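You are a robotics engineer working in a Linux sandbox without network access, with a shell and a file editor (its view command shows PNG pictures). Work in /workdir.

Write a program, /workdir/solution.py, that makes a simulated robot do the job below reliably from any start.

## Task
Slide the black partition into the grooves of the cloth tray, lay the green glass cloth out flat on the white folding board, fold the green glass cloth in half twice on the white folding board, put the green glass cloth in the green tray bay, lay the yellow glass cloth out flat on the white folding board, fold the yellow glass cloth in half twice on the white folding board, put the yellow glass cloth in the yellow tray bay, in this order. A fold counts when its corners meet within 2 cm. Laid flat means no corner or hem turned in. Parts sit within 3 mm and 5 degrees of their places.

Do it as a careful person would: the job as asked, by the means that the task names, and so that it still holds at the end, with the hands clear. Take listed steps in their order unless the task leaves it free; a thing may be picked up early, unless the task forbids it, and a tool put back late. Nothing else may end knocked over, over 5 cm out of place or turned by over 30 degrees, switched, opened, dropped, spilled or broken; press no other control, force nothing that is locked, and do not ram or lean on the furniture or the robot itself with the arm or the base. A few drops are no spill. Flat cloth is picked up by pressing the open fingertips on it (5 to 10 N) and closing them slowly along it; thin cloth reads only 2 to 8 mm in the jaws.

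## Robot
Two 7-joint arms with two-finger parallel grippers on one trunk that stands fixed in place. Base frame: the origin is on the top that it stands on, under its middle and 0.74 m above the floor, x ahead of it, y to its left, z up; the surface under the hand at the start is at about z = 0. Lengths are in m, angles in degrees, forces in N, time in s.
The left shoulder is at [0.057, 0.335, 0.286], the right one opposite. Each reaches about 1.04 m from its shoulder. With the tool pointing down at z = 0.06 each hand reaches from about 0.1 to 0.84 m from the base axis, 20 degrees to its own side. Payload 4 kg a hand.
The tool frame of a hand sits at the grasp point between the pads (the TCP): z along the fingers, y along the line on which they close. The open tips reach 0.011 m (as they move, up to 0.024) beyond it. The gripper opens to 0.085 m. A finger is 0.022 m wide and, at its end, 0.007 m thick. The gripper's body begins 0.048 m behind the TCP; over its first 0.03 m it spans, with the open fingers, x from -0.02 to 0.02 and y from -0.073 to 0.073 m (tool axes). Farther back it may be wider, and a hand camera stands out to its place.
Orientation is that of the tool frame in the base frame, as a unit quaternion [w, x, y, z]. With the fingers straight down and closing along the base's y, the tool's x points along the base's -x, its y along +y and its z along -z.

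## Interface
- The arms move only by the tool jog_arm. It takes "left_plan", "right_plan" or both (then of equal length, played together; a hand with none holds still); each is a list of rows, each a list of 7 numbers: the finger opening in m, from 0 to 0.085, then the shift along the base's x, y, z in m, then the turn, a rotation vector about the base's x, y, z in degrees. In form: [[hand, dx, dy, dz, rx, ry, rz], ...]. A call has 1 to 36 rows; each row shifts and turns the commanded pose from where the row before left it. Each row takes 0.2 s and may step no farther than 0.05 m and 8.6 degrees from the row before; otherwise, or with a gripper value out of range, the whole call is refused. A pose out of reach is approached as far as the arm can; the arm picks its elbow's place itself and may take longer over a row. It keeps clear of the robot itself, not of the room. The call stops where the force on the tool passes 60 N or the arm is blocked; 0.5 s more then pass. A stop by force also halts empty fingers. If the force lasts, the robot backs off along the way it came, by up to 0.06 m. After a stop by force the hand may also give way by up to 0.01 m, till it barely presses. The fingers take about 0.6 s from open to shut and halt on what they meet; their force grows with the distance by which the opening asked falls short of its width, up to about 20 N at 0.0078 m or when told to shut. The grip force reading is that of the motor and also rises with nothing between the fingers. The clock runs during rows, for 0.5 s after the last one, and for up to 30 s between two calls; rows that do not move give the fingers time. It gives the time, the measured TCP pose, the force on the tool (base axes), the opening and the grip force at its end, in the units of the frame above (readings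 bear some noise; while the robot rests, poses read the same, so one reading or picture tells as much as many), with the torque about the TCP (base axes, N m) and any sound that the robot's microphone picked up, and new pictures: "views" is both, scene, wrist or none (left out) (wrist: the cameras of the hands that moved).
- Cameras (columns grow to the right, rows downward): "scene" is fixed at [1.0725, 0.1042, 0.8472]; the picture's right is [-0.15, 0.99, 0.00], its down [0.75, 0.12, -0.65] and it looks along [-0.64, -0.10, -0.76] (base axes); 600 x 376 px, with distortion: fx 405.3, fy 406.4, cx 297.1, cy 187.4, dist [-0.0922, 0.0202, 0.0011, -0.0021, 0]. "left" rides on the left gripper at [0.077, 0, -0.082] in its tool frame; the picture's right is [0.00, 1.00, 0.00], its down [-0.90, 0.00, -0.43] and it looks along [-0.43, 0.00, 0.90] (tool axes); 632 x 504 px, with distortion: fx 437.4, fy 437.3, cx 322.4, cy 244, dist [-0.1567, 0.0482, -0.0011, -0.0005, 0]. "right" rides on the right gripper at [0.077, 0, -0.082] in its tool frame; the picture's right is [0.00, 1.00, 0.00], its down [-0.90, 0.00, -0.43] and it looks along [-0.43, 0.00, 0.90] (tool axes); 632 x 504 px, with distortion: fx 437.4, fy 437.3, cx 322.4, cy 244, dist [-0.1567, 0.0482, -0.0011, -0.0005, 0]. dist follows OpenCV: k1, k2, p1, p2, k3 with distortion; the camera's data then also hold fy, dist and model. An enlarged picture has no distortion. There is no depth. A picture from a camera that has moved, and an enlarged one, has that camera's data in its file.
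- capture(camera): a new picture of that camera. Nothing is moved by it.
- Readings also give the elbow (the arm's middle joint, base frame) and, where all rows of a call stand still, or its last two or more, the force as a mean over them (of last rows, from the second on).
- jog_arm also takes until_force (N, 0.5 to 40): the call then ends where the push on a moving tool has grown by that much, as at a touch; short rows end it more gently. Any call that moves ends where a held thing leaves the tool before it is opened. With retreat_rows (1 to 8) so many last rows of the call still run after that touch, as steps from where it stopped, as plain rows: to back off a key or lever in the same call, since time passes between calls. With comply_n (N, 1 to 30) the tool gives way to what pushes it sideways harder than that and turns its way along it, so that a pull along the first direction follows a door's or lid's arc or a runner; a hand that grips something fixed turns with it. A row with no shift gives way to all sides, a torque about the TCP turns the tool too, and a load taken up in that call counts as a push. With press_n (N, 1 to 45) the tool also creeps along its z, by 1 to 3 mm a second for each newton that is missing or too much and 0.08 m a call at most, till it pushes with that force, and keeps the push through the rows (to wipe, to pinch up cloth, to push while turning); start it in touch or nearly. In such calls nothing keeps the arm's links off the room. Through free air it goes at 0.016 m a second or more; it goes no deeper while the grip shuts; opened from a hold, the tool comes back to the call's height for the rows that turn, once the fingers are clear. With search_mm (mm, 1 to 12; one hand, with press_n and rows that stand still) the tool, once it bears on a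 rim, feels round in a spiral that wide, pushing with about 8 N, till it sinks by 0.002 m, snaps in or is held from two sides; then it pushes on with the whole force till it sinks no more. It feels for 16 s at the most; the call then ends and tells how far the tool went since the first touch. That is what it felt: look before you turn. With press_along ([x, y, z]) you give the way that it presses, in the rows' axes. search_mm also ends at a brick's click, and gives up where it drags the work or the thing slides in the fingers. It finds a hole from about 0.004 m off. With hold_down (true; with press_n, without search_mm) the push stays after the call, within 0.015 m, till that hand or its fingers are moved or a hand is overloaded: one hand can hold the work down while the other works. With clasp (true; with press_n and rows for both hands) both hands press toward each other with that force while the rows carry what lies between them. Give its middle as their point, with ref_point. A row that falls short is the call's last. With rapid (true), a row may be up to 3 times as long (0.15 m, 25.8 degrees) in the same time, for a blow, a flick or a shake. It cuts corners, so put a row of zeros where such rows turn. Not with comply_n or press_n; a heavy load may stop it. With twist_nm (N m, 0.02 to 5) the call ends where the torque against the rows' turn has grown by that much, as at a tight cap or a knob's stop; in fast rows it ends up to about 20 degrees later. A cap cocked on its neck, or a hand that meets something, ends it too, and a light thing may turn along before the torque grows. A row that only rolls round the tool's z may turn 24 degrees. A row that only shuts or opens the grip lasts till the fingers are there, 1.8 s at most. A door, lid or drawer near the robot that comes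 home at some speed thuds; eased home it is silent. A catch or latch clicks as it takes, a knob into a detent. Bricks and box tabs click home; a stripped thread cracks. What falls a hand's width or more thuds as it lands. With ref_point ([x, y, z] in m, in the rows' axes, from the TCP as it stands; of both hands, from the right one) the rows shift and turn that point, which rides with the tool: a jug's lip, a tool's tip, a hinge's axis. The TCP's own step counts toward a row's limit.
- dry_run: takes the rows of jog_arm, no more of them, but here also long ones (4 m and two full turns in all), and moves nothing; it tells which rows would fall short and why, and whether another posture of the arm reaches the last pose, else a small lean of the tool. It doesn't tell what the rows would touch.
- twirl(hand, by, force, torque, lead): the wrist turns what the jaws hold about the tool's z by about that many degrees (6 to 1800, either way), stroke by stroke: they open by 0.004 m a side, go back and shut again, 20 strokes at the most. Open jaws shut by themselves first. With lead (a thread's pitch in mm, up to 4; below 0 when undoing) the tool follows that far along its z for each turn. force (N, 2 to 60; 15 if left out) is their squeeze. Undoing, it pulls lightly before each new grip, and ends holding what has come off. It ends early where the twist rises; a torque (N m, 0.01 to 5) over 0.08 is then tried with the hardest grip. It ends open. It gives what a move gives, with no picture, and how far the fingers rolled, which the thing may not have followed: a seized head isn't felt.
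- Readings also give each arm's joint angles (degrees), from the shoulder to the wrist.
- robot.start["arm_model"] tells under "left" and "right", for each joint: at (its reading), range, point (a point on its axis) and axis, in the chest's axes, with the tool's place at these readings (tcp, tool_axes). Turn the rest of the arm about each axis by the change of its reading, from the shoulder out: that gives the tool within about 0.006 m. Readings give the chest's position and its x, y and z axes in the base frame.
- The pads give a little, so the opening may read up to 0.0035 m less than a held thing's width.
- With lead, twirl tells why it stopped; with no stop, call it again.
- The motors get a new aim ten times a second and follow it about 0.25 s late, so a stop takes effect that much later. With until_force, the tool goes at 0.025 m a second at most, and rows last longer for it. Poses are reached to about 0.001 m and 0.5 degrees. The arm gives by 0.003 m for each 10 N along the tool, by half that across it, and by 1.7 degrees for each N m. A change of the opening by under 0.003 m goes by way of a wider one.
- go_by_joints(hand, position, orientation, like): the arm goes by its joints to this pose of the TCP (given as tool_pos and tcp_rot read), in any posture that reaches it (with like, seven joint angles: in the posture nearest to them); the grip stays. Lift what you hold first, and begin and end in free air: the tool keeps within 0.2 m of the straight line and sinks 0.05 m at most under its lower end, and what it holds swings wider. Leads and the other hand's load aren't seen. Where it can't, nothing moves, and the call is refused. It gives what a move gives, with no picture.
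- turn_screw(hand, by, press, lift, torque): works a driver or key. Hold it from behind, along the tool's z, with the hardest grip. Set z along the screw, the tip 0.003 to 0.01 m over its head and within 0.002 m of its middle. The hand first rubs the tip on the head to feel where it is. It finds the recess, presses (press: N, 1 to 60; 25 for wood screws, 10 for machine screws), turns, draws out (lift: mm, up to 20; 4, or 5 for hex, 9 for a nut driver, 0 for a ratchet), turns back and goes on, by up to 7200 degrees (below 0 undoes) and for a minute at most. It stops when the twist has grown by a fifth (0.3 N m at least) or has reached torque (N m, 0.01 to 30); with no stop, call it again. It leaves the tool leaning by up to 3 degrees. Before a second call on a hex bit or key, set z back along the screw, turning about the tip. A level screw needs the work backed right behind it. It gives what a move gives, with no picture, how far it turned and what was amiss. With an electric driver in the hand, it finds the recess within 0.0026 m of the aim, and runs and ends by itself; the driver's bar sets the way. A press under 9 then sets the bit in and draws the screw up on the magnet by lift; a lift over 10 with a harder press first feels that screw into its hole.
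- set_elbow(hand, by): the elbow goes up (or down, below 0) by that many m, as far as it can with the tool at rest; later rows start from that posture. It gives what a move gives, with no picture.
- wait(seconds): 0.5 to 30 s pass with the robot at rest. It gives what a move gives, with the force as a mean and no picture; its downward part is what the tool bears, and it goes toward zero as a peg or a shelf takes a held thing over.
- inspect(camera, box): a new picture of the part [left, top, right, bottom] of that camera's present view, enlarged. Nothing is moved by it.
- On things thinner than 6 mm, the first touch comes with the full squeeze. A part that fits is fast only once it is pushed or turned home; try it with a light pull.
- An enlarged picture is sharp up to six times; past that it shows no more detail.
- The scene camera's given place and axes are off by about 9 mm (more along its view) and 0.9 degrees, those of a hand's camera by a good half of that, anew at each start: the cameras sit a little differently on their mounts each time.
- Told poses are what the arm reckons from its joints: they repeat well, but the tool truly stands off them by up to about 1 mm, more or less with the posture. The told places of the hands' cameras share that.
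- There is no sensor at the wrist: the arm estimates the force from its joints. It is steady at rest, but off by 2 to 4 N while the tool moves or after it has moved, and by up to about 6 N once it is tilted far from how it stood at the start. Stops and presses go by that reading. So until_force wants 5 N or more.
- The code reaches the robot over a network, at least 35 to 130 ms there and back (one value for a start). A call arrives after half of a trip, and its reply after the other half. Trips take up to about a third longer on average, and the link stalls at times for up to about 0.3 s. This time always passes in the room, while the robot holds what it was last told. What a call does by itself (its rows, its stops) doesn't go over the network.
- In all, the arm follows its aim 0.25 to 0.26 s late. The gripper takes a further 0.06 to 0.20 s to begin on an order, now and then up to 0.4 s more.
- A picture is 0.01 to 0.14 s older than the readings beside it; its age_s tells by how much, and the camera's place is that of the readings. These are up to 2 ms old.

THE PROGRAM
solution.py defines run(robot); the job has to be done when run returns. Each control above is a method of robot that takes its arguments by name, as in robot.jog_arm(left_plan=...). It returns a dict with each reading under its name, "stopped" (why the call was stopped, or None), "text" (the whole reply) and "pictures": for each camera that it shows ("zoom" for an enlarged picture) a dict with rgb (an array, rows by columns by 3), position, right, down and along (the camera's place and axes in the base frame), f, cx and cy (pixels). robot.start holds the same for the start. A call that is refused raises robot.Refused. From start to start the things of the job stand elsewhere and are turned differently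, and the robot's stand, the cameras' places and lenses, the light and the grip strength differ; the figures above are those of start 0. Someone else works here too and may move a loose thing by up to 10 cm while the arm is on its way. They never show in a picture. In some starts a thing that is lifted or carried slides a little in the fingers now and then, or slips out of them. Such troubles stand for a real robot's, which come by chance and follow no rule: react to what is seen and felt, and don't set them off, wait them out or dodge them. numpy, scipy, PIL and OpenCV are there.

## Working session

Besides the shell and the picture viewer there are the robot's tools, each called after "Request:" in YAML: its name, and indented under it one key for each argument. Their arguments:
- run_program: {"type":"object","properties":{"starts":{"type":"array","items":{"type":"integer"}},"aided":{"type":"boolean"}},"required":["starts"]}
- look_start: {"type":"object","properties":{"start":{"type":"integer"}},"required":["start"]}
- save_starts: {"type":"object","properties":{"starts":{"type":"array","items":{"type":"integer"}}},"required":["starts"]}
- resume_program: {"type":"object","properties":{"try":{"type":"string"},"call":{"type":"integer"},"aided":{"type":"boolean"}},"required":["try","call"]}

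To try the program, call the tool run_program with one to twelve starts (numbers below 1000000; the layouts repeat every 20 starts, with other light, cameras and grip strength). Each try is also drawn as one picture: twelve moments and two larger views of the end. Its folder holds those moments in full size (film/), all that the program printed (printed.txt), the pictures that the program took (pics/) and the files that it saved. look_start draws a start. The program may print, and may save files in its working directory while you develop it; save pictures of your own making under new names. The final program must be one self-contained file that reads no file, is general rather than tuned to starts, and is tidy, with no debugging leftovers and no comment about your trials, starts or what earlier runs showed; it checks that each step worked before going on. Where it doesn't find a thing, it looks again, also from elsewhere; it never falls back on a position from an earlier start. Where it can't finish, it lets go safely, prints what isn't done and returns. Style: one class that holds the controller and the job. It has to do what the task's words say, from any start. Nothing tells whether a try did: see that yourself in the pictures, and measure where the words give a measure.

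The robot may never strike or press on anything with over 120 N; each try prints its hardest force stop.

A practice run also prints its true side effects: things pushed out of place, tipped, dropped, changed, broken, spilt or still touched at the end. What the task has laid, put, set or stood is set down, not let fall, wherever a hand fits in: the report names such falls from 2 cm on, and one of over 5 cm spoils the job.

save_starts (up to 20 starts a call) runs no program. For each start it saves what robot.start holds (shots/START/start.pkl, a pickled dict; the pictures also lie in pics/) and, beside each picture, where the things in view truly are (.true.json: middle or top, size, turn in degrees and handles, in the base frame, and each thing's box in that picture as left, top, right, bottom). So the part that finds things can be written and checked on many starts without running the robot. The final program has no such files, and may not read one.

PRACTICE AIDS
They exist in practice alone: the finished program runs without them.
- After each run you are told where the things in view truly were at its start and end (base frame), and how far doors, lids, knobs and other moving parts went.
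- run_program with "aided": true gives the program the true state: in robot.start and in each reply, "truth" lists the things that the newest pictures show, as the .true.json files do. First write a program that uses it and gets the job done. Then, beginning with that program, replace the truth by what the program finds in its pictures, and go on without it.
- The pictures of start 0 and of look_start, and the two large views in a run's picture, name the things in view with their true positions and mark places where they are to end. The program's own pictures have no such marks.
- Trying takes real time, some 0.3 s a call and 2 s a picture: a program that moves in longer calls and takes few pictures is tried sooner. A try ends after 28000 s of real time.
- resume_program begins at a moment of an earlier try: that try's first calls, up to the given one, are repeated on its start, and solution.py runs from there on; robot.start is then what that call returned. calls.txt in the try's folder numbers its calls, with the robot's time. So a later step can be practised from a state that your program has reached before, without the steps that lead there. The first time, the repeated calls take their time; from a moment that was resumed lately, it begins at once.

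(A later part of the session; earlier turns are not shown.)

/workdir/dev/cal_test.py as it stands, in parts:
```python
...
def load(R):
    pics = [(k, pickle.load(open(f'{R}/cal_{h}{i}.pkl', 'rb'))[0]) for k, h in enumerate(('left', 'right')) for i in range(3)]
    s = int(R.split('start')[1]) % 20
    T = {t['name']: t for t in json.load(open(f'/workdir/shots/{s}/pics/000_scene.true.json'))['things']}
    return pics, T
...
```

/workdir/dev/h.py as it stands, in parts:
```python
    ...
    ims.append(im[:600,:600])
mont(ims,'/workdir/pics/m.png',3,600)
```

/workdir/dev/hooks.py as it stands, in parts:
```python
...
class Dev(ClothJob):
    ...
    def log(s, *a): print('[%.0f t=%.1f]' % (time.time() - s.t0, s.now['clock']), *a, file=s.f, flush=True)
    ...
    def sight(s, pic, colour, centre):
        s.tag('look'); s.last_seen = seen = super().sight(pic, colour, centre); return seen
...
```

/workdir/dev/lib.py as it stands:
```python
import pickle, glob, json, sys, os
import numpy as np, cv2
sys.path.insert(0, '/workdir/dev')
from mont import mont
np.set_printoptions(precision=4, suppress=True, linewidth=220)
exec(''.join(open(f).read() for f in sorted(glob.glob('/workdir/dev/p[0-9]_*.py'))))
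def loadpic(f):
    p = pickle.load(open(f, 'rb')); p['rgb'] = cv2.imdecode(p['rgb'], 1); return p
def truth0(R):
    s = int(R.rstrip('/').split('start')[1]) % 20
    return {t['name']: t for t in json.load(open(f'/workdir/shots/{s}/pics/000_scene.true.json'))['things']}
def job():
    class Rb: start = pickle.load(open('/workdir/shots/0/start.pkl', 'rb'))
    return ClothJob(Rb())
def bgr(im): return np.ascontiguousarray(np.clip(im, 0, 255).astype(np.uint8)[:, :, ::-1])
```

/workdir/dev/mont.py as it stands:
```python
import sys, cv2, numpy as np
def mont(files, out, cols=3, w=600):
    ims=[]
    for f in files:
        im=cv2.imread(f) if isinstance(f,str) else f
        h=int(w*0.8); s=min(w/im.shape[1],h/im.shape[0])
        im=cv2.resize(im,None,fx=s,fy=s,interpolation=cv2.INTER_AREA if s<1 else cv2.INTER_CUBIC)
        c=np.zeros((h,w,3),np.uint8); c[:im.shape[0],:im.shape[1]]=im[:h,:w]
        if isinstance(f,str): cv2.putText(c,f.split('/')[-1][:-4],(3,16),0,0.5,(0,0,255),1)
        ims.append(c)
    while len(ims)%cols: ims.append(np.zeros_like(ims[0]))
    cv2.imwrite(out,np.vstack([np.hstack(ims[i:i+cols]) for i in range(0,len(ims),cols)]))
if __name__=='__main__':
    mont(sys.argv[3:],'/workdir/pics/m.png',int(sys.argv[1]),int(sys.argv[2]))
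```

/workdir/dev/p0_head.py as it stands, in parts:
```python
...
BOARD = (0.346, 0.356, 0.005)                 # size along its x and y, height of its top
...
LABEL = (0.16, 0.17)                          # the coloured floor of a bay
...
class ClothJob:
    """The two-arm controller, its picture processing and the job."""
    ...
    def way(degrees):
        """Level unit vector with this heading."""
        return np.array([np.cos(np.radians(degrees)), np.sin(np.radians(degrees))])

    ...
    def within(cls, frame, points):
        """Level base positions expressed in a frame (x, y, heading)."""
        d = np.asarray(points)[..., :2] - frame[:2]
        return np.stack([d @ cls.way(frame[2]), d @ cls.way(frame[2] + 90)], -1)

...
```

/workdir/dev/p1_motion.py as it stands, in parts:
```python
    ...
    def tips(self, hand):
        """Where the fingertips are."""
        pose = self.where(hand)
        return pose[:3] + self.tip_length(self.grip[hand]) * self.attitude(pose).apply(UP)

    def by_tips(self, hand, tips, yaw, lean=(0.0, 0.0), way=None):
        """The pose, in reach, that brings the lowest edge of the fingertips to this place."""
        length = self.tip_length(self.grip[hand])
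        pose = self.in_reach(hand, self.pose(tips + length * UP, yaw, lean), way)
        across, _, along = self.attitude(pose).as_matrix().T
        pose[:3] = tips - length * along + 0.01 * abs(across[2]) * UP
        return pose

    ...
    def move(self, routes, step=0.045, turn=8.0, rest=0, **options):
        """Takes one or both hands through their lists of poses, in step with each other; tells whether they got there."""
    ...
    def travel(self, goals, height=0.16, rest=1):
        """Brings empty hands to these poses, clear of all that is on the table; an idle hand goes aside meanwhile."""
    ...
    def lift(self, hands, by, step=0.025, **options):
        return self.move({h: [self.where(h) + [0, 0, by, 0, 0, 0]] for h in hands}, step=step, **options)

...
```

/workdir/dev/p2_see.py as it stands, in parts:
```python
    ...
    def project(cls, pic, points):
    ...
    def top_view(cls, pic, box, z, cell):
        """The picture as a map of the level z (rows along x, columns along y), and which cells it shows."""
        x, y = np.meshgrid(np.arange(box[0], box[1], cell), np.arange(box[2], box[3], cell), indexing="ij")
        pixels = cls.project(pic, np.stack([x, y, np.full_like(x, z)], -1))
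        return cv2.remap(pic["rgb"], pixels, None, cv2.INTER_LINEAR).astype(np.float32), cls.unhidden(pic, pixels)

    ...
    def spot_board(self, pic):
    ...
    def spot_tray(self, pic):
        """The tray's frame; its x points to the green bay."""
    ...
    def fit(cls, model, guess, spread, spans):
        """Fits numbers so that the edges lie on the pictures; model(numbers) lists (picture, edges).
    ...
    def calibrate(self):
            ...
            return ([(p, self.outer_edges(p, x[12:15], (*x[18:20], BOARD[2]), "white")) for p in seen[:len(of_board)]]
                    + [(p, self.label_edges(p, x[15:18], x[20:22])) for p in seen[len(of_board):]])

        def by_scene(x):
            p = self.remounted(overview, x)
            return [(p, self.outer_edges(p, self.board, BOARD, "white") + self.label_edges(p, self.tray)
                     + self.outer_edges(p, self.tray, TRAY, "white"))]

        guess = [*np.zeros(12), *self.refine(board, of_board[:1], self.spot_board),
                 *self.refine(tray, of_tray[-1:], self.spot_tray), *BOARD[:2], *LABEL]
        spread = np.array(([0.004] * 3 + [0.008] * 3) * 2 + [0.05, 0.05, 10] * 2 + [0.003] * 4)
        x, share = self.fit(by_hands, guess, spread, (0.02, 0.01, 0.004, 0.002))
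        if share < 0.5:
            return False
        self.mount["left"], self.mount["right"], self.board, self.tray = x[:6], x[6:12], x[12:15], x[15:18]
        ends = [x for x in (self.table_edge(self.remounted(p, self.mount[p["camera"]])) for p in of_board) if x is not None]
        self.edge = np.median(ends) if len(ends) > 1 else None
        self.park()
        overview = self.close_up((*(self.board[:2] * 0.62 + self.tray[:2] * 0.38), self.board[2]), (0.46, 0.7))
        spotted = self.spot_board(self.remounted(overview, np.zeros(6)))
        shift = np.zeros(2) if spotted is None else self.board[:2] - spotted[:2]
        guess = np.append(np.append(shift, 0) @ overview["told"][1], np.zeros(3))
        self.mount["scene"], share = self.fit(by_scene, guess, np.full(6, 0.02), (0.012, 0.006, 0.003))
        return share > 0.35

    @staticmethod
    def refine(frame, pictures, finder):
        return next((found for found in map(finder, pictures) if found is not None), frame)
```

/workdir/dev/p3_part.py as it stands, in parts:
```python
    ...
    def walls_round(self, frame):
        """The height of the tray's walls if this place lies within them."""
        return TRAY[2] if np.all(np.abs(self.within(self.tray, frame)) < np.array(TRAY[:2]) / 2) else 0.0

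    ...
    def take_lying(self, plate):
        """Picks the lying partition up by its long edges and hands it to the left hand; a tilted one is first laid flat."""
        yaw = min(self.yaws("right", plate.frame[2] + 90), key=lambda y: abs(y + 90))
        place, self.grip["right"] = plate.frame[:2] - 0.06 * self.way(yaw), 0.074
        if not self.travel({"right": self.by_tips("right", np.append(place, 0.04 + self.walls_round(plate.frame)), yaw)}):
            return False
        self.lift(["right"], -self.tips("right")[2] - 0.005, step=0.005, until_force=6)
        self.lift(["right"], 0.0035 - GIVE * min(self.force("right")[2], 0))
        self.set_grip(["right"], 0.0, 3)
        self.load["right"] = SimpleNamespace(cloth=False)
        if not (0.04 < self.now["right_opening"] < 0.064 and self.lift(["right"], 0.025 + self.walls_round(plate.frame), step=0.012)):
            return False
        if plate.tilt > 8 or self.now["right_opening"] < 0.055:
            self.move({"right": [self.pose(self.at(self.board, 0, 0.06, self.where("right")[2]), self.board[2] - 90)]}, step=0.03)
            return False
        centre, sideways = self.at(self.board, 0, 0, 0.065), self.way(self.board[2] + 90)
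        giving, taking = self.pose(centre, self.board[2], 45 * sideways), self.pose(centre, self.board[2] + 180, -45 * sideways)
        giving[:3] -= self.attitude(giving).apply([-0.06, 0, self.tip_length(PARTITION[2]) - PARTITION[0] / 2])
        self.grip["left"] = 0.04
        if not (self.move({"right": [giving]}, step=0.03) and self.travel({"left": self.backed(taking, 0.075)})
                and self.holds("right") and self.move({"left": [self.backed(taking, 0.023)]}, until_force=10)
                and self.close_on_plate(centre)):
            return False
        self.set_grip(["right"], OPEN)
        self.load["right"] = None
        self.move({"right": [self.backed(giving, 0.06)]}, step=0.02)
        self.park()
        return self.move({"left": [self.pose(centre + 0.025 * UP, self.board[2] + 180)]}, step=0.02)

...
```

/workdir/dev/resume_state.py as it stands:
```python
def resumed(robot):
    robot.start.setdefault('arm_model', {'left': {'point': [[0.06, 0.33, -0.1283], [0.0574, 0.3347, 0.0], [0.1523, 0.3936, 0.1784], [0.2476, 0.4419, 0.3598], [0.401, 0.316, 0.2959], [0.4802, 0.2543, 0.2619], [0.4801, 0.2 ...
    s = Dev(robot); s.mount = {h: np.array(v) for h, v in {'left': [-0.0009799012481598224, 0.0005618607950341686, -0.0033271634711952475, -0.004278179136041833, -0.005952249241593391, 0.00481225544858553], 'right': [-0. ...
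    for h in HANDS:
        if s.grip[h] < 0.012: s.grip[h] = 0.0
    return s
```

```bash
cd /workdir/dev; for d in /workdir/runs/03[45]_start*; do echo -n "${d##*start}: "; grep " fit " $d/log.txt | head -2 | awk '{printf "%s ", $NF}'; echo -n "| "; done; echo; grep " fit " /workdir/runs/035_start102/log.txt | head -6 | cut -c1-330; grep -h "SAY calib" /workdir/runs/035*/log.txt; cat state.py; ls /workdir/runs/035_start107 | head; head -5 /workdir/runs/035_start107/calls.txt
```

```text
0: 0.9 0.66 | 1: 0.99 0.72 | 10: 1.0 0.77 | 11: 0.88 0.75 | 14: 1.0 0.67 | 2: 0.92 0.8 | 3: 0.99 0.71 | 4: 0.96 0.73 | 5: 0.93 0.6 | 100: 1.0 0.81 | 101: 0.94 0.64 | 102: 0.54 0.27 | 103: 0.94 0.75 | 104: 0.92 0.77 | 105: 0.99 0.7 | 106: 0.99 0.68 | 107: 0.92 0.67 | 108: 0.95 0.56 | 109: 0.96 0.8 | 110: 0.99 0.68 | 111: 0.94 0.68 | 
[104 t=35.1] fit [-0.0005  0.0017  0.0065  0.007   0.0089  0.01   -0.0001 -0.0014 -0.0119  0.0036  0.0028  0.004   0.4961  0.0781  0.0491  0.5194  0.415  -0.0703  0.346   0.3965  0.1598  0.1698] 0.54
[126 t=52.3] fit [-0.0062  0.0311 -0.0088  0.0254 -0.0024  0.0021] 0.27
[202 t=87.1] fit [ 0.0002  0.0015  0.0065  0.0063  0.0078  0.008  -0.0019 -0.0008 -0.0016  0.0051 -0.0029  0.0039  0.4959  0.1047  0.0682  0.5193  0.4149 -0.0043  0.346   0.3593  0.1598  0.1698] 0.71
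[217 t=99.8] fit [-0.0168  0.0158 -0.0005  0.026  -0.0096  0.0042] 0.35
[230 t=107.6] fit [ 0.3192  0.1296 -0.0412  0.03    0.     -0.    ] 0.84
[230 t=107.6] fit [ 0.3009  0.1295  0.0339  0.0044 57.9416  0.0881] 0.24
[106 t=44.9] SAY calib True board [0.3 0.8] tray [-0.   0.8] edge 0.213
[107 t=45.4] SAY calib True board [-0.  -0.1] tray [-0.1 -0.4] edge 0.213
[126 t=52.3] SAY calib False board [-38.9 -26.9] tray [-0.6 -0. ] edge 0.255
[217 t=99.8] SAY calib True board [-39.1  -0.3] tray [-0.7 -0.1] edge 0.236
[110 t=45.9] SAY calib True board [ 0.4 -0.1] tray [ 0.5 -0.1] edge 0.213
[101 t=45.6] SAY calib True board [-0.5 -1. ] tray [-0.  -1.1] edge 0.213
[122 t=50.5] SAY calib True board [-0.4 -0.6] tray [-0.6 -0.4] edge 0.213
[121 t=48.7] SAY calib True board [-0.9 -0.1] tray [-1.  -0.6] edge 0.213
[104 t=44.4] SAY calib True board [-0.5  0.7] tray [-0.4  0.4] edge 0.213
[117 t=47.7] SAY calib True board [ 0.  -0.8] tray [0.9 0.1] edge 0.213
[109 t=49.6] SAY calib True board [1.8 0.9] tray [1.9 0.6] edge 0.214
[104 t=44.5] SAY calib True board [1.5 1. ] tray [1.  0.8] edge 0.213
[118 t=47.2] SAY calib True board [0.5 0.9] tray [0.4 0.3] edge 0.213
"""usage: state.py run  -> dev/resume_state.py"""
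from lib import *
R = '/workdir/runs/' + sys.argv[1]; mount = {}
for f in sorted(glob.glob(R + '/p*.pkl'))[::-1]:
    p = loadpic(f)
    if p['camera'] != 'scene' and p['camera'] not in mount and p['board'] is not None:
        u, _, v = np.linalg.svd(p['told'][1]); A = u @ v
        mount[p['camera']] = np.append(A.T @ (p['position'] - p['told'][0]), Rotation.from_matrix(A.T @ ClothJob.axes(p)).as_rotvec()).tolist()
        board, tray = p['board'].tolist(), p['tray'].tolist()
    if len(mount) == 2: break
st = pickle.load(open('/workdir/shots/0/start.pkl', 'rb'))
am = {h: {'point': np.array(st['arm_model'][h]['point']).tolist()} for h in HANDS}
open('/workdir/dev/resume_state.py', 'w').write(f'''def resumed(robot):
    robot.start.setdefault('arm_model', {am})
    s = Dev(robot); s.mount = {{h: np.array(v) for h, v in {mount}.items()}}; s.board = np.array({board}); s.tray = np.array({tray})
    for h in HANDS:
        if s.grip[h] < 0.012: s.grip[h] = 0.0
    return s
''')
calls.txt
film
film.png
log.txt
p001.pkl
p002.pkl
p003.pkl
p004.pkl
p005.pkl
p006.pkl
1 2.0 s jog_arm
2 2.0 s capture
3 2.3 s capture
4 5.1 s jog_arm
5 5.1 s capture
```

```bash
cd /workdir/dev; python3 - <<'E'
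import re
s=open('p2_see.py').read()
s=s.replace('''        guess = [*np.zeros(12), *self.refine(board, of_board[:1], self.spot_board),
                 *self.refine(tray, of_tray[-1:], self.spot_tray), *BOARD[:2], *LABEL]''','''        guess = [*np.zeros(12), *self.refine(board, of_board, self.spot_board),
                 *self.refine(tray, of_tray, self.spot_tray), *BOARD[:2], *LABEL]''')
s=s.replace('''        x, share = self.fit(by_hands, guess, spread, (0.02, 0.01, 0.004, 0.002))
        if share < 0.5:''','''        x, share = max((self.fit(by_hands, guess, spread, spans) for spans in ((0.02, 0.01, 0.004, 0.002), (0.05, 0.025, 0.01, 0.004, 0.002))),
                       key=lambda result: result[1])
        if share < 0.75:''')
s=s.replace('''        return next((found for found in map(finder, pictures) if found is not None), frame)''','''        """The middle one of the frames that these closer pictures give, if they give any."""
        return np.median([found for found in map(finder, pictures) if found is not None] or [frame], axis=0)''')
open('p2_see.py','w').write(s)
s=open('p3_part.py').read()
s=s.replace('''        if not self.travel({"right": self.by_tips("right", np.append(place, 0.04 + self.walls_round(plate.frame)), yaw)}):
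            return False
        self.lift(["right"], -self.tips("right")[2] - 0.005, step=0.005, until_force=6)''','''        above, down = (self.by_tips("right", np.append(place, z), yaw, way=self.way(yaw)) for z in (0.04 + self.walls_round(plate.frame), -0.005))
        if not self.travel({"right": above}):
            return False
        self.move({"right": [down]}, step=0.005, until_force=6)''')
open('p3_part.py','w').write(s)
E
cat > t.py <<'E'
from lib import *
import time
for R in sorted(glob.glob('/workdir/runs/035_*')):
    J=job(); pics=[loadpic(f) for f in sorted(glob.glob(R+'/p0[01]*.pkl'))]
    hp=[p for p in pics if p['camera']!='scene']
    k=[i for i,p in enumerate(hp) if p['camera']=='right'][0]; hp=hp[k:k+13]
    T=truth0(R); b=np.array(T['white folding board']['top'][:2]); t=np.array(T['cloth tray']['centre'][:2])
    t0=time.time()
    fb=[J.spot_board(p) for p in hp[:10]]; ft=[J.spot_tray(p) for p in hp[10:]]
    print(R[-3:], [np.int32((f[:2]-b)*1000).tolist() for f in fb if f is not None], [np.int32((f[:2]-t)*1000).tolist() for f in ft if f is not None], round(time.time()-t0,1))
E
python3 t.py
```

```text
100 [[3, 0], [0, 1]] [[-2, 1], [0, 0]] 0.2
101 [[-6, -4], [3, 1]] [[-10, 0], [-1, 1]] 0.1
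102 [[2, 0], [1, -4]] [[-14, 2], [4, 0]] 0.2
103 [[5, 0], [-3, 0]] [[-1, 0], [0, -3]] 0.1
104 [[-10, 0], [0, 0]] [[-7, -1], [0, 1]] 0.2
105 [[10, -1], [-6, -4]] [[-4, 0], [3, -9]] 0.1
106 [[-4, 1], [5, -2]] [[-11, 0], [0, 5]] 0.2
107 [[-2, 5], [1, 3]] [[-7, -3], [-3, -1]] 0.2
108 [[0, -10], [-9, -7]] [[1, 2], [1, -3]] 0.1
109 [[0, -8], [1, -2]] [[0, 2], [3, 0]] 0.3
110 [[5, 3], [-2, 5]] [[-3, -4], [-3, -3]] 0.1
111 [[7, 9], [1, 0]] [[1, 3]] 0.2
```

```bash
cd /workdir/dev; cat > ds.py <<'E'
"""collects every corner of every look, with labels"""
from lib import *
J = job(); out = []
for R in sorted(sum((glob.glob('/workdir/runs/%s_*' % r) for r in sys.argv[1:]), [])):
    for l in open(R + '/log.txt'):
        if ' TAG look' not in l: continue
        n = int(l.split()[-1]); p = loadpic(R + '/p%03d.pkl' % n)
        if p.get('board') is None or not p['truth']: continue
        J.board, J.tray = p['board'], p['tray']; p.setdefault('opening', 0.085)
        for colour in ('green', 'yellow'):
            t = [t for t in p['truth'] if t['name'].startswith(colour + ' glass')]
            if not t: continue
            C = np.array(t[0]['own_corners'])
            if np.abs(J.within(J.board, C.mean(0))).max() > 0.17: continue
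            seen = ClothJob.sight(J, p, colour, J.board[:2])
            if seen is None or t[0]['lies_open'] < 0.3: continue
            out.append(dict(run=R, n=n, colour=colour, C=C, open=t[0]['lies_open'], camera=p['camera'], seen=seen))
pickle.dump(out, open('/workdir/dev/ds_%s.pkl' % '_'.join(sys.argv[1:]), 'wb')); print(len(out))
E
time python3 ds.py 033 035
```

```text
630
real	2m29.675s
user	2m12.517s
sys	0m20.032s
```

```bash
cd /workdir/dev; python3 - <<'E'
s=open('p2_see.py').read()
s=s.replace('''        x, share = max((self.fit(by_hands, guess, spread, spans) for spans in ((0.02, 0.01, 0.004, 0.002), (0.05, 0.025, 0.01, 0.004, 0.002))),
                       key=lambda result: result[1])
''','''        x, share = self.fit(by_hands, guess, spread, (0.02, 0.01, 0.004, 0.002))
''')
s=s.replace("return share > 0.35\n\n    @staticmethod\n    def refine","return share > 0.4\n\n    @staticmethod\n    def refine")
open('p2_see.py','w').write(s)
E
cat > feat.py <<'E'
from lib import *
J = job(); D = pickle.load(open('ds_033_035.pkl','rb')); rows=[]
offs=np.arange(-0.012,0.0161,0.001)
for d in D:
    p = loadpic(d['run'] + '/p%03d.pkl' % d['n']); seen=d['seen']; ring=seen.ring
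    g=np.log(p['rgb'][...,1].astype(np.float32)+5)
    for c in seen.corners:
        if c.merit<0.05: continue
        dist=np.sort(np.linalg.norm(d['C'][:,:2]-c.tip,axis=1))
        prof=[]
        for sense in (1,-1):
            idx=(c.index+sense*np.arange(10,45))%len(ring); t=ring[(idx+4)%len(ring)]-ring[idx-4]; t/=np.linalg.norm(t,axis=1)[:,None]
            n=np.stack([-t[:,1],t[:,0]],1)
            P=ring[idx][:,None]+offs[None,:,None]*n[:,None]
            px=J.project(p,np.concatenate([P,np.full_like(P[...,:1],0.0065)],-1))
            prof.append(cv2.remap(g,px,None,cv2.INTER_LINEAR).mean(0))
        # interior
        a,b=np.meshgrid(np.arange(0.005,0.05,0.002),np.arange(0.005,0.05,0.002))
        P=c.tip+a[...,None]*c.legs[0]+b[...,None]*c.legs[1]
        px=J.project(p,np.concatenate([P,np.full_like(P[...,:1],0.0065)],-1))
        patch=cv2.GaussianBlur(cv2.remap(g,px,None,cv2.INTER_LINEAR),(0,0),1.2)
        rows.append(dict(run=d['run'],n=d['n'],cam=d['camera'],colour=d['colour'],open=d['open'],dist=dist,merit=c.merit,angle=c.angle,blunt=c.blunt,lengths=c.lengths,prof=np.array(prof),patch=patch,tip=c.tip,local=J.within(p['board'],c.tip)))
pickle.dump(rows,open('feat.pkl','wb')); print(len(rows))
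E
time python3 feat.py; cat > t.py <<'E'
from lib import *
from scipy.optimize import minimize
rows=pickle.load(open('feat.pkl','rb'))
def auc(s,y):
    r=np.argsort(np.argsort(s)); return (r[y].mean()-(y.sum()-1)/2)/(~y).sum()
for cam in ('hand','scene'):
    R=[r for r in rows if (r['cam']=='scene')==(cam=='scene') and np.abs(r['local']).max()<0.168 and r['merit']>0.2 and not 0.007<r['dist'][0]<0.012]
    y=np.array([r['dist'][0]<0.007 for r in R]); print(cam,len(R),y.mean())
    F={}
    F['merit']=[r['merit'] for r in R]; F['-|ang|']=[-abs(r['angle']-87) for r in R]; F['-blunt']=[-r['blunt'] for r in R]
    F['lmin']=[np.log(r['lengths'].min()) for r in R]; F['lmax']=[np.log(r['lengths'].max()) for r in R]
    sh=np.array([r['prof'][:,0:2].mean(1)-r['prof'][:,7:9].mean(1) for r in R])
    F['-shadow_max']=-sh.max(1); F['-shadow_sum']=-sh.sum(1)
    rim=np.array([r['prof'][:,15:17].mean(1)-r['prof'][:,22:27].mean(1) for r in R]); F['-rim']=-np.abs(rim).max(1)
    F['-patchsd']=[-np.log(r['patch'].std()) for r in R]
    F['-patchgrad']=[-np.log(np.hypot(*np.gradient(r['patch'])).mean()) for r in R]
    F['-patchgradmax']=[-np.log(np.percentile(np.hypot(*np.gradient(r['patch'])),95)) for r in R]
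    for k,v in F.items(): v=np.array(v); print('  %-14s auc %.3f'%(k,auc(v,y)), np.percentile(v[y],[5,50,95]), np.percentile(v[~y],[5,50,95]))
    for keys in (['-|ang|','-blunt','lmin','lmax'],['-|ang|','lmin','-shadow_max'],['-|ang|','lmin','-patchsd'],['-|ang|','lmin','-patchgrad'],['-|ang|','lmin','-patchgrad','-shadow_max'],list(F)):
        X=np.array([F[k] for k in keys]).T; m,s=X.mean(0),X.std(0); Z=np.c_[(X-m)/s,np.ones(len(X))]
        w=minimize(lambda w:np.logaddexp(0,-(2*y-1)*(Z@w)).sum()+0.5*w[:-1]@w[:-1],np.zeros(Z.shape[1])).x
        print(keys,'auc %.3f acc %.3f'%(auc(Z@w,y),((Z@w>0)==y).mean()),np.round(w,2))
E
python3 t.py
```

```text
2175
hand 978 0.5480572597137015
  merit          auc 0.800 [0.2795 0.7013 0.9945] [0.216  0.4191 0.806 ]
  -|ang|         auc 0.690 [-17.0344  -5.2029  -0.6158] [-20.6551 -10.3753  -0.9675]
  -blunt         auc 0.465 [-0.0032 -0.0019 -0.0005] [-0.0033 -0.0019 -0.0004]
  lmin           auc 0.792 [-4.1997 -2.9759 -1.7973] [-4.4228 -3.8632 -2.6759]
  lmax           auc 0.779 [-3.5066 -2.025  -1.2765] [-4.0174 -3.1011 -1.6983]
  -shadow_max    auc 0.667 [-0.3753 -0.1145 -0.0228] [-0.4905 -0.213  -0.0375]
  -shadow_sum    auc 0.645 [-0.5327 -0.1626 -0.0241] [-0.674  -0.2909  0.0578]
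  -rim           auc 0.826 [-0.1498 -0.0354 -0.0066] [-0.4163 -0.1167 -0.0241]
  -patchsd       auc 0.788 [1.611  3.115  4.2563] [1.1477 2.0996 3.2596]
  -patchgrad     auc 0.787 [3.0891 4.5454 5.2903] [2.6329 3.5867 4.5889]
  -patchgradmax  auc 0.779 [2.0513 3.7607 4.6213] [1.6275 2.6559 3.862 ]
['-|ang|', '-blunt', 'lmin', 'lmax'] auc 0.837 acc 0.766 [0.66 0.02 0.91 0.52 0.35]
['-|ang|', 'lmin', '-shadow_max'] auc 0.836 acc 0.765 [0.65 1.22 0.38 0.36]
['-|ang|', 'lmin', '-patchsd'] auc 0.844 acc 0.766 [0.59 0.93 0.7  0.4 ]
['-|ang|', 'lmin', '-patchgrad'] auc 0.842 acc 0.761 [0.58 0.94 0.65 0.39]
['-|ang|', 'lmin', '-patchgrad', '-shadow_max'] auc 0.844 acc 0.766 [0.58 0.92 0.59 0.3  0.39]
['merit', '-|ang|', '-blunt', 'lmin', 'lmax', '-shadow_max', '-shadow_sum', '-rim', '-patchsd', '-patchgrad', '-patchgradmax'] auc 0.876 acc 0.797 [-0.06  0.56  0.06  0.7   0.4   0.7  -0.57  0.94  0.25  0.13 -0.23  0.26]
scene 160 0.5125
  merit          auc 0.753 [0.3013 0.6398 0.9976] [0.2236 0.4392 0.9523]
  -|ang|         auc 0.735 [-15.7985  -4.2615  -0.2984] [-22.3345 -11.1278  -0.9938]
  -blunt         auc 0.407 [-0.0032 -0.0018 -0.0007] [-0.003  -0.0015 -0.0004]
  lmin           auc 0.691 [-4.0174 -3.1726 -1.9901] [-4.4228 -3.7297 -2.0445]
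  lmax           auc 0.628 [-3.7238 -2.2256 -1.6668] [-3.8632 -2.7646 -1.4784]
  -shadow_max    auc 0.515 [-0.5495 -0.1804 -0.0364] [-0.557  -0.2007 -0.0044]
  -shadow_sum    auc 0.456 [-0.7308 -0.2823 -0.0222] [-0.856  -0.1872  0.0477]
  -rim           auc 0.795 [-0.2915 -0.0309 -0.0065] [-0.6067 -0.143  -0.0202]
  -patchsd       auc 0.676 [1.4853 2.7789 3.8395] [0.9376 2.2933 3.4082]
  -patchgrad     auc 0.680 [2.9706 4.2602 5.1159] [2.4829 3.815  4.8352]
  -patchgradmax  auc 0.680 [1.8237 3.2462 4.3861] [1.2906 2.8079 4.0903]
['-|ang|', '-blunt', 'lmin', 'lmax'] auc 0.784 acc 0.700 [ 0.82 -0.23  0.36  0.29  0.06]
['-|ang|', 'lmin', '-shadow_max'] auc 0.777 acc 0.706 [ 0.83  0.59 -0.15  0.07]
['-|ang|', 'lmin', '-patchsd'] auc 0.796 acc 0.731 [0.82 0.37 0.46 0.07]
['-|ang|', 'lmin', '-patchgrad'] auc 0.792 acc 0.731 [0.83 0.34 0.49 0.07]
['-|ang|', 'lmin', '-patchgrad', '-shadow_max'] auc 0.792 acc 0.738 [ 0.85  0.37  0.5  -0.17  0.07]
['merit', '-|ang|', '-blunt', 'lmin', 'lmax', '-shadow_max', '-shadow_sum', '-rim', '-patchsd', '-patchgrad', '-patchgradmax'] auc 0.842 acc 0.806 [-0.54  1.2  -0.06  0.18  0.25  0.13 -0.46  1.06 -0.08  0.47 -0.05 -0.06]
real	0m8.121s
user	0m7.820s
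sys	0m0.368s
```

```bash
cd /workdir/dev; cat > t.py <<'E'
from lib import *
rows=pickle.load(open('feat.pkl','rb')); J=job()
rng=np.random.default_rng(0); ims=[]
for want in (False,True):
    R=[r for r in rows if r['cam']!='scene' and np.abs(r['local']).max()<0.168 and r['merit']>0.35 and r['open']>0.62 and ((r['dist'][0]<0.007) if want else r['dist'][0]>0.012)]
    print(want,len(R))
    for i in rng.permutation(len(R))[:(36 if not want else 24)]:
        r=R[i]; p=loadpic(r['run']+'/p%03d.pkl'%r['n']); c=r['tip']; box=(c[0]-0.05,c[0]+0.05,c[1]-0.05,c[1]+0.05)
        im=bgr(J.top_view(p,box,0.0065,0.000625)[0])[:160,:160].copy()
        for t in p['truth']:
            for q in t.get('own_corners',[]): cv2.circle(im,(int((q[1]-box[2])/0.000625),int((q[0]-box[0])/0.000625)),2,(255,0,255),1)
        rim=np.abs(r['prof'][:,15:17].mean(1)-r['prof'][:,22:27].mean(1)).max()
        cv2.putText(im,'m%.1f r%.0f %d/%d'%(r['merit'],rim*100,*(r['lengths']*1000)),(2,12),0,0.42,(255,0,0) if want else (0,0,255),1); ims.append(im)
cv2.imwrite('/workdir/pics/m.png',np.vstack([np.hstack(ims[k:k+12]) for k in range(0,len(ims)//12*12,12)]))
E
python3 t.py
```

```text
False 34
True 285
```

View /workdir/pics/m.png

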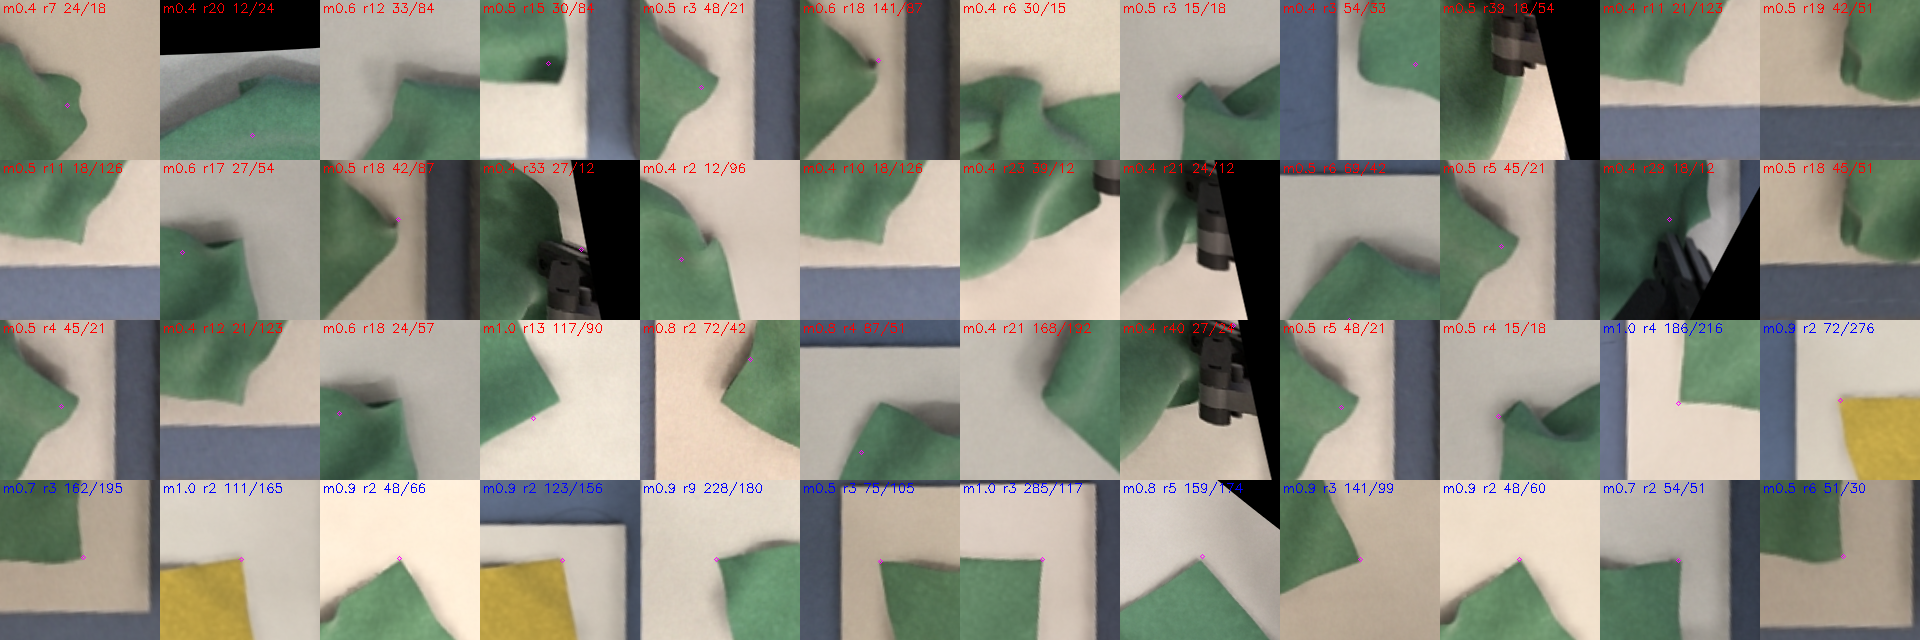

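```bash
cd /workdir/dev; cat > t.py <<'E'
from lib import *
from scipy.optimize import minimize
J=job(); rows=pickle.load(open('feat.pkl','rb')); D=pickle.load(open('ds_033_035.pkl','rb'))
info={(r['run'],r['n'],r['colour'],tuple(np.round(r['tip'],5))):r for r in rows}
P=[]
for k,d in enumerate(D):
    s=d['seen']
    if d['camera']=='scene' or s.cover<0.45 or not s.whole: continue
    cs=[c for c in s.corners if c.merit>0.2]
    for a,b in itertools.permutations(cs,2):
        hem=b.tip-a.tip; L=np.linalg.norm(hem); al=min(a.legs[0]@hem/L,-b.legs[1]@hem/L)
        if not(0.2<L<0.3 and al>0.85): continue
        ra,rb=[info[(d['run'],d['n'],d['colour'],tuple(np.round(c.tip,5)))] for c in (a,b)]
        arc=((b.index-a.index)%len(s.ring))/1000
        da,db=[np.linalg.norm(d['C'][:,:2]-c.tip,axis=1) for c in (a,b)]
        y=da.min()<0.011 and db.min()<0.011 and (da.argmin()-db.argmin())%2==1
        rim=lambda r:np.abs(r['prof'][:,15:17].mean(1)-r['prof'][:,22:27].mean(1)).max()
        P.append(dict(k=k,y=y,cover=s.cover,m=np.log(a.merit*b.merit),L=L,arc=-abs(arc-0.277),al=al,sd=-np.log(max(ra['patch'].std(),rb['patch'].std())),sds=-(ra['patch'].std()+rb['patch'].std()),rim=-np.log(max(rim(ra),rim(rb))),leg=np.log(min(a.lengths.min(),b.lengths.min()))))
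y=np.array([p['y'] for p in P]); print(len(P),y.mean())
def auc(s,y):
    r=np.argsort(np.argsort(s)); return (r[y].mean()-(y.sum()-1)/2)/(~y).sum()
for k in ('cover','m','L','arc','al','sd','sds','rim','leg'):
    v=np.array([p[k] for p in P]); print(k,'%.3f'%auc(v,y),np.percentile(v[y],[2,10,50,90]),np.percentile(v[~y],[10,50,90]))
for keys in (['m'],['m','arc'],['m','L'],['m','arc','sds'],['m','L','sds'],['m','arc','rim'],['m','arc','al','sds','rim','leg']):
    X=np.array([[p[k] for k in keys] for p in P]); m,s=X.mean(0),X.std(0); Z=np.c_[(X-m)/s,np.ones(len(X))]
    w=minimize(lambda w:np.logaddexp(0,-(2*y-1)*(Z@w)).sum()+0.5*w[:-1]@w[:-1],np.zeros(Z.shape[1])).x
    sc=Z@w; K=np.array([p['k'] for p in P]); mixed=[k for k in set(K) if y[K==k].any() and not y[K==k].all()]
    print(keys,'auc %.3f'%auc(sc,y),np.round(w[:-1]/s,2),round(w[-1]-(w[:-1]*m/s).sum(),2),'top ok',sum(y[K==k][sc[K==k].argmax()] for k in mixed),len(mixed))
for lo,hi in ((0.45,0.56),(0.56,0.7),(0.7,0.82),(0.82,2)):
    q=[p['y'] for p in P if lo<p['cover']<=hi]; print(lo,hi,len(q),np.mean(q))
E
python3 t.py
```

```text
280 0.825
cover 0.922 [0.4771 0.7443 0.9832 0.9914] [0.4767 0.5926 0.9052]
m 0.776 [-2.0698 -1.4007 -0.5109 -0.114 ] [-2.2228 -1.3956 -0.2039]
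L 0.548 [0.2426 0.2619 0.2719 0.2769] [0.2239 0.2672 0.2946]
arc 0.814 [-0.0408 -0.012  -0.004  -0.001 ] [-0.0542 -0.021  -0.0046]
al 0.748 [0.9328 0.9777 0.9935 0.999 ] [0.9029 0.9723 0.9989]
sd 0.840 [1.9202 2.5137 3.3735 3.7094] [1.6284 2.5137 3.2995]
sds 0.849 [-0.1955 -0.1198 -0.0595 -0.0368] [-0.2773 -0.152  -0.0628]
rim 0.837 [1.8877 2.4223 3.259  3.787 ] [1.3769 2.2349 3.2991]
leg 0.751 [-4.1997 -3.6119 -2.9188 -2.2828] [-4.4228 -3.6119 -2.6075]
['m'] auc 0.776 [1.66] 3.11 top ok 9 12
['m', 'arc'] auc 0.832 [ 1.35 58.29] 3.6 top ok 9 12
['m', 'L'] auc 0.783 [ 1.59 22.68] -3.02 top ok 8 12
['m', 'arc', 'sds'] auc 0.869 [ 0.79 46.56 13.41] 4.3 top ok 10 12
['m', 'L', 'sds'] auc 0.842 [ 0.81 17.51 16.5 ] -0.62 top ok 9 12
['m', 'arc', 'rim'] auc 0.874 [ 0.66 47.63  1.43] -1.16 top ok 10 12
['m', 'arc', 'al', 'sds', 'rim', 'leg'] auc 0.889 [ 0.48 45.73 13.73  7.25  1.02 -0.32] -13.94 top ok 11 12
0.45 0.56 34 0.4117647058823529
0.56 0.7 20 0.35
0.7 0.82 11 0.7272727272727273
0.82 2 215 0.9395348837209302
```

```bash
cd /workdir/runs; for t in "035_start100 MISS" "035_start101 MISS.l0" "035_start107 pinch.r1.[59]" "035_start100 pinch.l2.5.r[12]"; do set -- $t; grep -B5 "SAY $2" $1/log.txt | grep -v "r56\|TAG\|agreement" | sed "s/'j' .*'el', \[[^]]*\]//; s/'j', \[[^]]*\], 'el', \[[^]]*\]//g" | cut -c1-260; done
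```

```text
[388 t=145.4]   jog 28 {} ('l', [0.65, 0.127, 0.384, 90.163, 10.31, -3.474], 'F', [0.1, -0.3, 0.4], 'o', 0.0028, )
[413 t=151.8]   jog 29 {} ('l', [0.39, 0.196, 0.057, 90.324, 0.244, -0.242], 'F', [0.5, -1.0, -0.2], 'o', 0.0028, )
[414 t=151.8]   pic 33 scene
[415 t=151.8] SAY tail d329 m0.83 a82 [156 159] OPEN
--
[553 t=198.3]   jog 3 {} ('l', [0.453, 0.229, 0.029, 203.181, 0.089, 0.135], 'F', [-0.2, -0.1, -0.7], 'o', 0.0524, ) ('r', [0.641, 0.122, 0.031, -78.064, -3.996, 18.654], 'F', [1.6, -0.3, 2.1], 'o', 0.0524, )
[562 t=200.9]   jog 6 {'press_n': 6.0} ('l', [0.462, 0.214, 0.031, 203.317, 0.135, -0.089], 'F', [-0.4, 2.2, 11.4], 'o', 0.0127, ) ('r', [0.626, 0.119, 0.033, -78.064, -3.527, 18.865], 'F', [0.3, -3.2, 9.6], 'o', 0.0149, )
[565 t=201.6]   jog 1 {} ('l', [0.461, 0.214, 0.031, 203.317, 0.023, -0.112], 'F', [0.9, 0.8, 2.8], 'o', 0.0124, ) ('r', [0.625, 0.119, 0.033, -78.064, -3.762, 18.759], 'F', [0.9, -0.7, 5.8], 'o', 0.0149, )
[586 t=207.2]   jog 1 {} ('l', [0.462, 0.213, 0.031, 203.317, 0.337, 0.069], 'F', [1.2, -0.2, 3.6], 'o', 0.0028, ) ('r', [0.623, 0.119, 0.033, -78.064, -4.175, 18.796], 'F', [-1.1, -1.2, 6.1], 'o', 0.0012, )
[590 t=208.3]   jog 3 {} ('l', [0.46, 0.213, 0.048, 203.317, 0.248, -0.066], 'F', [0.0, -1.1, 0.7], 'o', 0.0028, ) ('r', [0.623, 0.119, 0.051, -78.064, -4.247, 18.708], 'F', [-0.2, -1.6, 2.0], 'o', 0.0012, )
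[590 t=208.3] SAY MISS l2.8 r1.2
--
[737 t=256.9]   jog 3 {} ('l', [0.643, 0.134, 0.03, 109.884, -1.891, -3.294], 'F', [-1.2, -0.3, 0.0], 'o', 0.0521, ) ('r', [0.564, -0.027, 0.03, -139.72, 1.686, 3.061], 'F', [2.5, -1.3, -1.0], 'o', 0.0515, )
[744 t=259.2]   jog 6 {'press_n': 6.0} ('l', [0.63, 0.127, 0.032, 109.884, -0.943, -3.539], 'F', [1.7, 0.9, 9.1], 'o', 0.0143, ) ('r', [0.556, -0.014, 0.032, -139.613, 2.26, 3.152], 'F', [3.2, -2.4, 9.3], 'o', 0.0139, )
[747 t=259.9]   jog 1 {} ('l', [0.628, 0.127, 0.032, 109.884, -1.197, -3.501], 'F', [1.2, 0.7, 5.6], 'o', 0.0143, ) ('r', [0.554, -0.014, 0.032, -139.613, 2.073, 3.327], 'F', [2.4, -1.2, 5.2], 'o', 0.0124, )
[768 t=265.5]   jog 1 {} ('l', [0.628, 0.127, 0.031, 109.884, -1.319, -3.276], 'F', [1.0, -0.5, 4.4], 'o', 0.0, ) ('r', [0.554, -0.014, 0.032, -139.72, 2.117, 3.219], 'F', [2.3, -1.5, 5.3], 'o', 0.0025, )
[773 t=266.6]   jog 3 {} ('l', [0.626, 0.127, 0.049, 109.884, -1.544, -3.398], 'F', [1.3, -0.9, 0.0], 'o', 0.0, ) ('r', [0.552, -0.014, 0.049, -139.613, 1.79, 3.101], 'F', [1.2, -1.1, -0.2], 'o', 0.0025, )
[773 t=266.6] SAY MISS l0.0 r2.5
--
[909 t=310.4]   jog 3 {} ('l', [0.642, 0.204, 0.029, 128.202, 0.103, -0.05], 'F', [0.0, 0.6, 1.5], 'o', 0.0521, ) ('r', [0.62, -0.004, 0.029, -147.842, -0.22, -0.063], 'F', [1.4, -2.3, -0.2], 'o', 0.0521, )
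[918 t=313.1]   jog 6 {'press_n': 6.0} ('l', [0.63, 0.193, 0.031, 128.408, 0.36, -0.046], 'F', [1.6, 0.5, 8.2], 'o', 0.0133, ) ('r', [0.612, 0.012, 0.031, -147.732, 0.536, -0.203], 'F', [0.5, -1.5, 8.5], 'o', 0.0136, )
[920 t=313.8]   jog 1 {} ('l', [0.629, 0.193, 0.031, 128.408, 0.36, -0.046], 'F', [2.6, 0.3, 3.7], 'o', 0.0127, ) ('r', [0.612, 0.012, 0.031, -147.732, 0.426, -0.235], 'F', [0.1, -1.1, 4.2], 'o', 0.0133, )
[941 t=319.4]   jog 1 {} ('l', [0.629, 0.193, 0.031, 128.408, 0.31, -0.15], 'F', [1.1, 0.4, 5.1], 'o', 0.0028, ) ('r', [0.611, 0.012, 0.031, -147.732, 0.362, -0.015], 'F', [-0.1, -0.7, 4.5], 'o', 0.0, )
[945 t=320.3]   jog 2 {} ('l', [0.627, 0.193, 0.048, 128.408, 0.003, -0.256], 'F', [-0.1, -0.5, 0.6], 'o', 0.0028, ) ('r', [0.61, 0.012, 0.047, -147.732, 0.032, -0.11], 'F', [1.8, 0.9, -0.6], 'o', 0.0, )
[945 t=320.3] SAY MISS l2.8 r0.0
--
[1155 t=382.3]   jog 3 {} ('l', [0.654, 0.212, 0.028, 130.61, -0.104, 0.048], 'F', [0.0, -0.7, 0.1], 'o', 0.0521, ) ('r', [0.436, 0.208, 0.03, -137.553, 8.696, 8.058], 'F', [2.0, -1.1, 0.4], 'o', 0.0524, )
[1164 t=384.9]   jog 6 {'press_n': 6.0} ('l', [0.643, 0.2, 0.031, 130.818, 0.768, 0.026], 'F', [-0.3, 0.9, 11.2], 'o', 0.0161, ) ('r', [0.45, 0.199, 0.032, -137.511, 9.172, 8.742], 'F', [0.9, 1.5, 8.1], 'o', 0.0149, )
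[1167 t=385.6]   jog 1 {} ('l', [0.642, 0.2, 0.031, 130.818, 0.569, -0.134], 'F', [1.0, 1.3, 7.4], 'o', 0.0155, ) ('r', [0.45, 0.197, 0.033, -137.403, 9.138, 8.493], 'F', [1.6, 1.3, 4.6], 'o', 0.0149, )
[1174 t=387.5]   jog 1 {} ('l', [0.642, 0.201, 0.031, 130.818, 0.473, -0.343], 'F', [0.8, 0.1, 5.9], 'o', 0.0, ) ('r', [0.45, 0.197, 0.032, -137.403, 8.99, 8.559], 'F', [0.7, 0.8, 4.4], 'o', 0.0025, )
[1178 t=388.7]   jog 3 {} ('l', [0.64, 0.201, 0.047, 130.818, 0.217, -0.352], 'F', [0.2, -0.6, -0.1], 'o', 0.0, ) ('r', [0.449, 0.194, 0.048, -137.553, 8.908, 8.14], 'F', [0.5, -1.5, -0.4], 'o', 0.0025, )
[1178 t=388.7] SAY MISS l0.0 r2.5
[624 t=212.6]   jog 3 {} ('l', [0.642, 0.014, 0.03, 123.383, 0.109, 0.202], 'F', [0.8, 1.1, 2.9], 'o', 0.0524, )
[634 t=215.3]   jog 6 {'press_n': 6.0} ('l', [0.64, 0.012, 0.032, 123.538, -0.256, 0.007], 'F', [-2.9, -0.9, 6.6], 'o', 0.016, )
[637 t=216.1]   jog 1 {} ('l', [0.64, 0.013, 0.033, 123.383, -0.101, 0.054], 'F', [-2.1, 0.7, 3.3], 'o', 0.016, )
[641 t=217.5]   jog 1 {} ('l', [0.642, 0.015, 0.032, 123.282, 0.21, 0.147], 'F', [0.3, 0.8, 1.1], 'o', 0.0, )
[647 t=218.8]   jog 3 {} ('l', [0.642, 0.015, 0.052, 123.282, 0.21, 0.147], 'F', [-1.6, -0.8, -0.5], 'o', 0.0, )
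[647 t=218.8] SAY MISS l0.0
[419 t=153.8]   jog 3 {} ('r', [0.634, 0.21, 0.03, -145.555, 15.777, 10.916], 'F', [0.0, 0.5, 1.0], 'o', 0.0522, )
[430 t=156.2]   jog 6 {'press_n': 6.0} ('r', [0.637, 0.212, 0.033, -145.889, 16.256, 11.01], 'F', [1.5, -1.9, 9.0], 'o', 0.0148, )
[434 t=157.0]   jog 1 {} ('r', [0.636, 0.212, 0.033, -145.923, 16.096, 10.71], 'F', [0.5, -0.5, 4.8], 'o', 0.0148, )
[440 t=158.6]   jog 1 {} ('r', [0.635, 0.213, 0.033, -145.889, 15.754, 11.099], 'F', [0.6, -0.1, 5.5], 'o', 0.0019, )
[446 t=159.7]   jog 3 {} ('r', [0.635, 0.212, 0.05, -145.923, 15.56, 10.909], 'F', [-1.0, -0.5, -0.4], 'o', 0.0019, )
[446 t=159.7] SAY pinch r1.9
--
[538 t=185.8]   jog 3 {} ('r', [0.489, 0.15, 0.028, -103.808, 0.071, -0.09], 'F', [1.5, -1.3, 2.5], 'o', 0.0522, )
[546 t=188.3]   jog 6 {'press_n': 6.0} ('r', [0.507, 0.148, 0.031, -103.898, 0.09, 0.071], 'F', [-2.1, 1.0, 10.7], 'o', 0.0137, )
[550 t=189.2]   jog 1 {} ('r', [0.507, 0.148, 0.031, -103.898, 0.02, 0.161], 'F', [-0.9, 1.0, 6.0], 'o', 0.0137, )
[565 t=194.7]   jog 1 {} ('r', [0.507, 0.147, 0.031, -103.898, 0.09, 0.071], 'F', [-1.2, 0.6, 6.2], 'o', 0.0015, )
[569 t=195.7]   jog 2 {} ('r', [0.507, 0.146, 0.047, -103.898, -0.02, -0.161], 'F', [0.1, -0.1, 0.3], 'o', 0.0015, )
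[569 t=195.7] SAY pinch r1.5
[447 t=166.1]   jog 3 {} ('l', [0.392, 0.204, 0.03, 265.354, -0.974, -11.987], 'F', [0.1, -0.6, 0.1], 'o', 0.0521, ) ('r', [0.594, 0.118, 0.029, -167.712, 0.102, 0.126], 'F', [1.2, -0.4, 0.4], 'o', 0.0524, )
[457 t=168.3]   jog 6 {'press_n': 6.0} ('l', [0.409, 0.202, 0.032, 265.354, -1.376, -11.89], 'F', [-2.2, 0.3, 12.7], 'o', 0.0143, ) ('r', [0.592, 0.138, 0.032, -167.94, 0.306, 0.378], 'F', [1.5, -0.2, 7.2], 'o', 0.0124, )
[460 t=169.1]   jog 1 {} ('l', [0.41, 0.202, 0.032, 265.354, -1.298, -11.974], 'F', [-1.0, -0.8, 6.3], 'o', 0.0139, ) ('r', [0.591, 0.138, 0.031, -167.94, 0.204, 0.252], 'F', [2.0, 0.0, 4.6], 'o', 0.0124, )
[470 t=170.4]   jog 1 {} ('l', [0.409, 0.202, 0.032, 265.354, -1.298, -11.974], 'F', [-0.2, -0.1, 5.8], 'o', 0.0025, ) ('r', [0.591, 0.136, 0.031, -167.94, 0.294, 0.492], 'F', [1.4, 0.2, 4.7], 'o', 0.0019, )
[475 t=171.6]   jog 3 {} ('l', [0.41, 0.202, 0.051, 265.354, -1.298, -11.974], 'F', [0.6, 0.0, 1.3], 'o', 0.0025, ) ('r', [0.59, 0.136, 0.047, -167.94, 0.09, 0.24], 'F', [1.6, 0.1, -0.1], 'o', 0.0019, )
[475 t=171.6] SAY pinch l2.5 r1.9
--
[987 t=336.9]   jog 3 {} ('l', [0.659, 0.162, 0.03, 133.332, -0.949, -0.464], 'F', [-0.5, -1.6, 0.9], 'o', 0.0521, ) ('r', [0.465, 0.128, 0.031, -127.231, 7.32, 9.781], 'F', [2.3, -1.6, 0.5], 'o', 0.0521, )
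[996 t=339.1]   jog 6 {'press_n': 6.0} ('l', [0.649, 0.15, 0.031, 133.076, -0.032, -0.361], 'F', [1.4, 1.6, 11.2], 'o', 0.0164, ) ('r', [0.48, 0.122, 0.033, -126.921, 7.451, 10.524], 'F', [-2.0, -0.3, 9.5], 'o', 0.0139, )
[999 t=340.0]   jog 1 {} ('l', [0.648, 0.149, 0.031, 133.076, -0.439, -0.434], 'F', [0.8, -0.2, 6.7], 'o', 0.0164, ) ('r', [0.48, 0.12, 0.033, -126.921, 7.247, 10.167], 'F', [-0.9, -0.3, 5.1], 'o', 0.0136, )
[1008 t=341.8]   jog 1 {} ('l', [0.647, 0.149, 0.031, 132.971, -0.813, -0.146], 'F', [-0.9, 0.1, 6.8], 'o', 0.0025, ) ('r', [0.48, 0.119, 0.033, -126.921, 7.196, 10.27], 'F', [0.2, -0.1, 5.0], 'o', 0.0028, )
[1014 t=342.9]   jog 3 {} ('l', [0.645, 0.149, 0.047, 133.076, -1.069, -0.161], 'F', [0.1, 0.3, 0.5], 'o', 0.0025, ) ('r', [0.479, 0.117, 0.049, -127.076, 7.105, 9.95], 'F', [0.6, -0.4, -0.2], 'o', 0.0028, )
[1014 t=342.9] SAY pinch l2.5 r2.8
```

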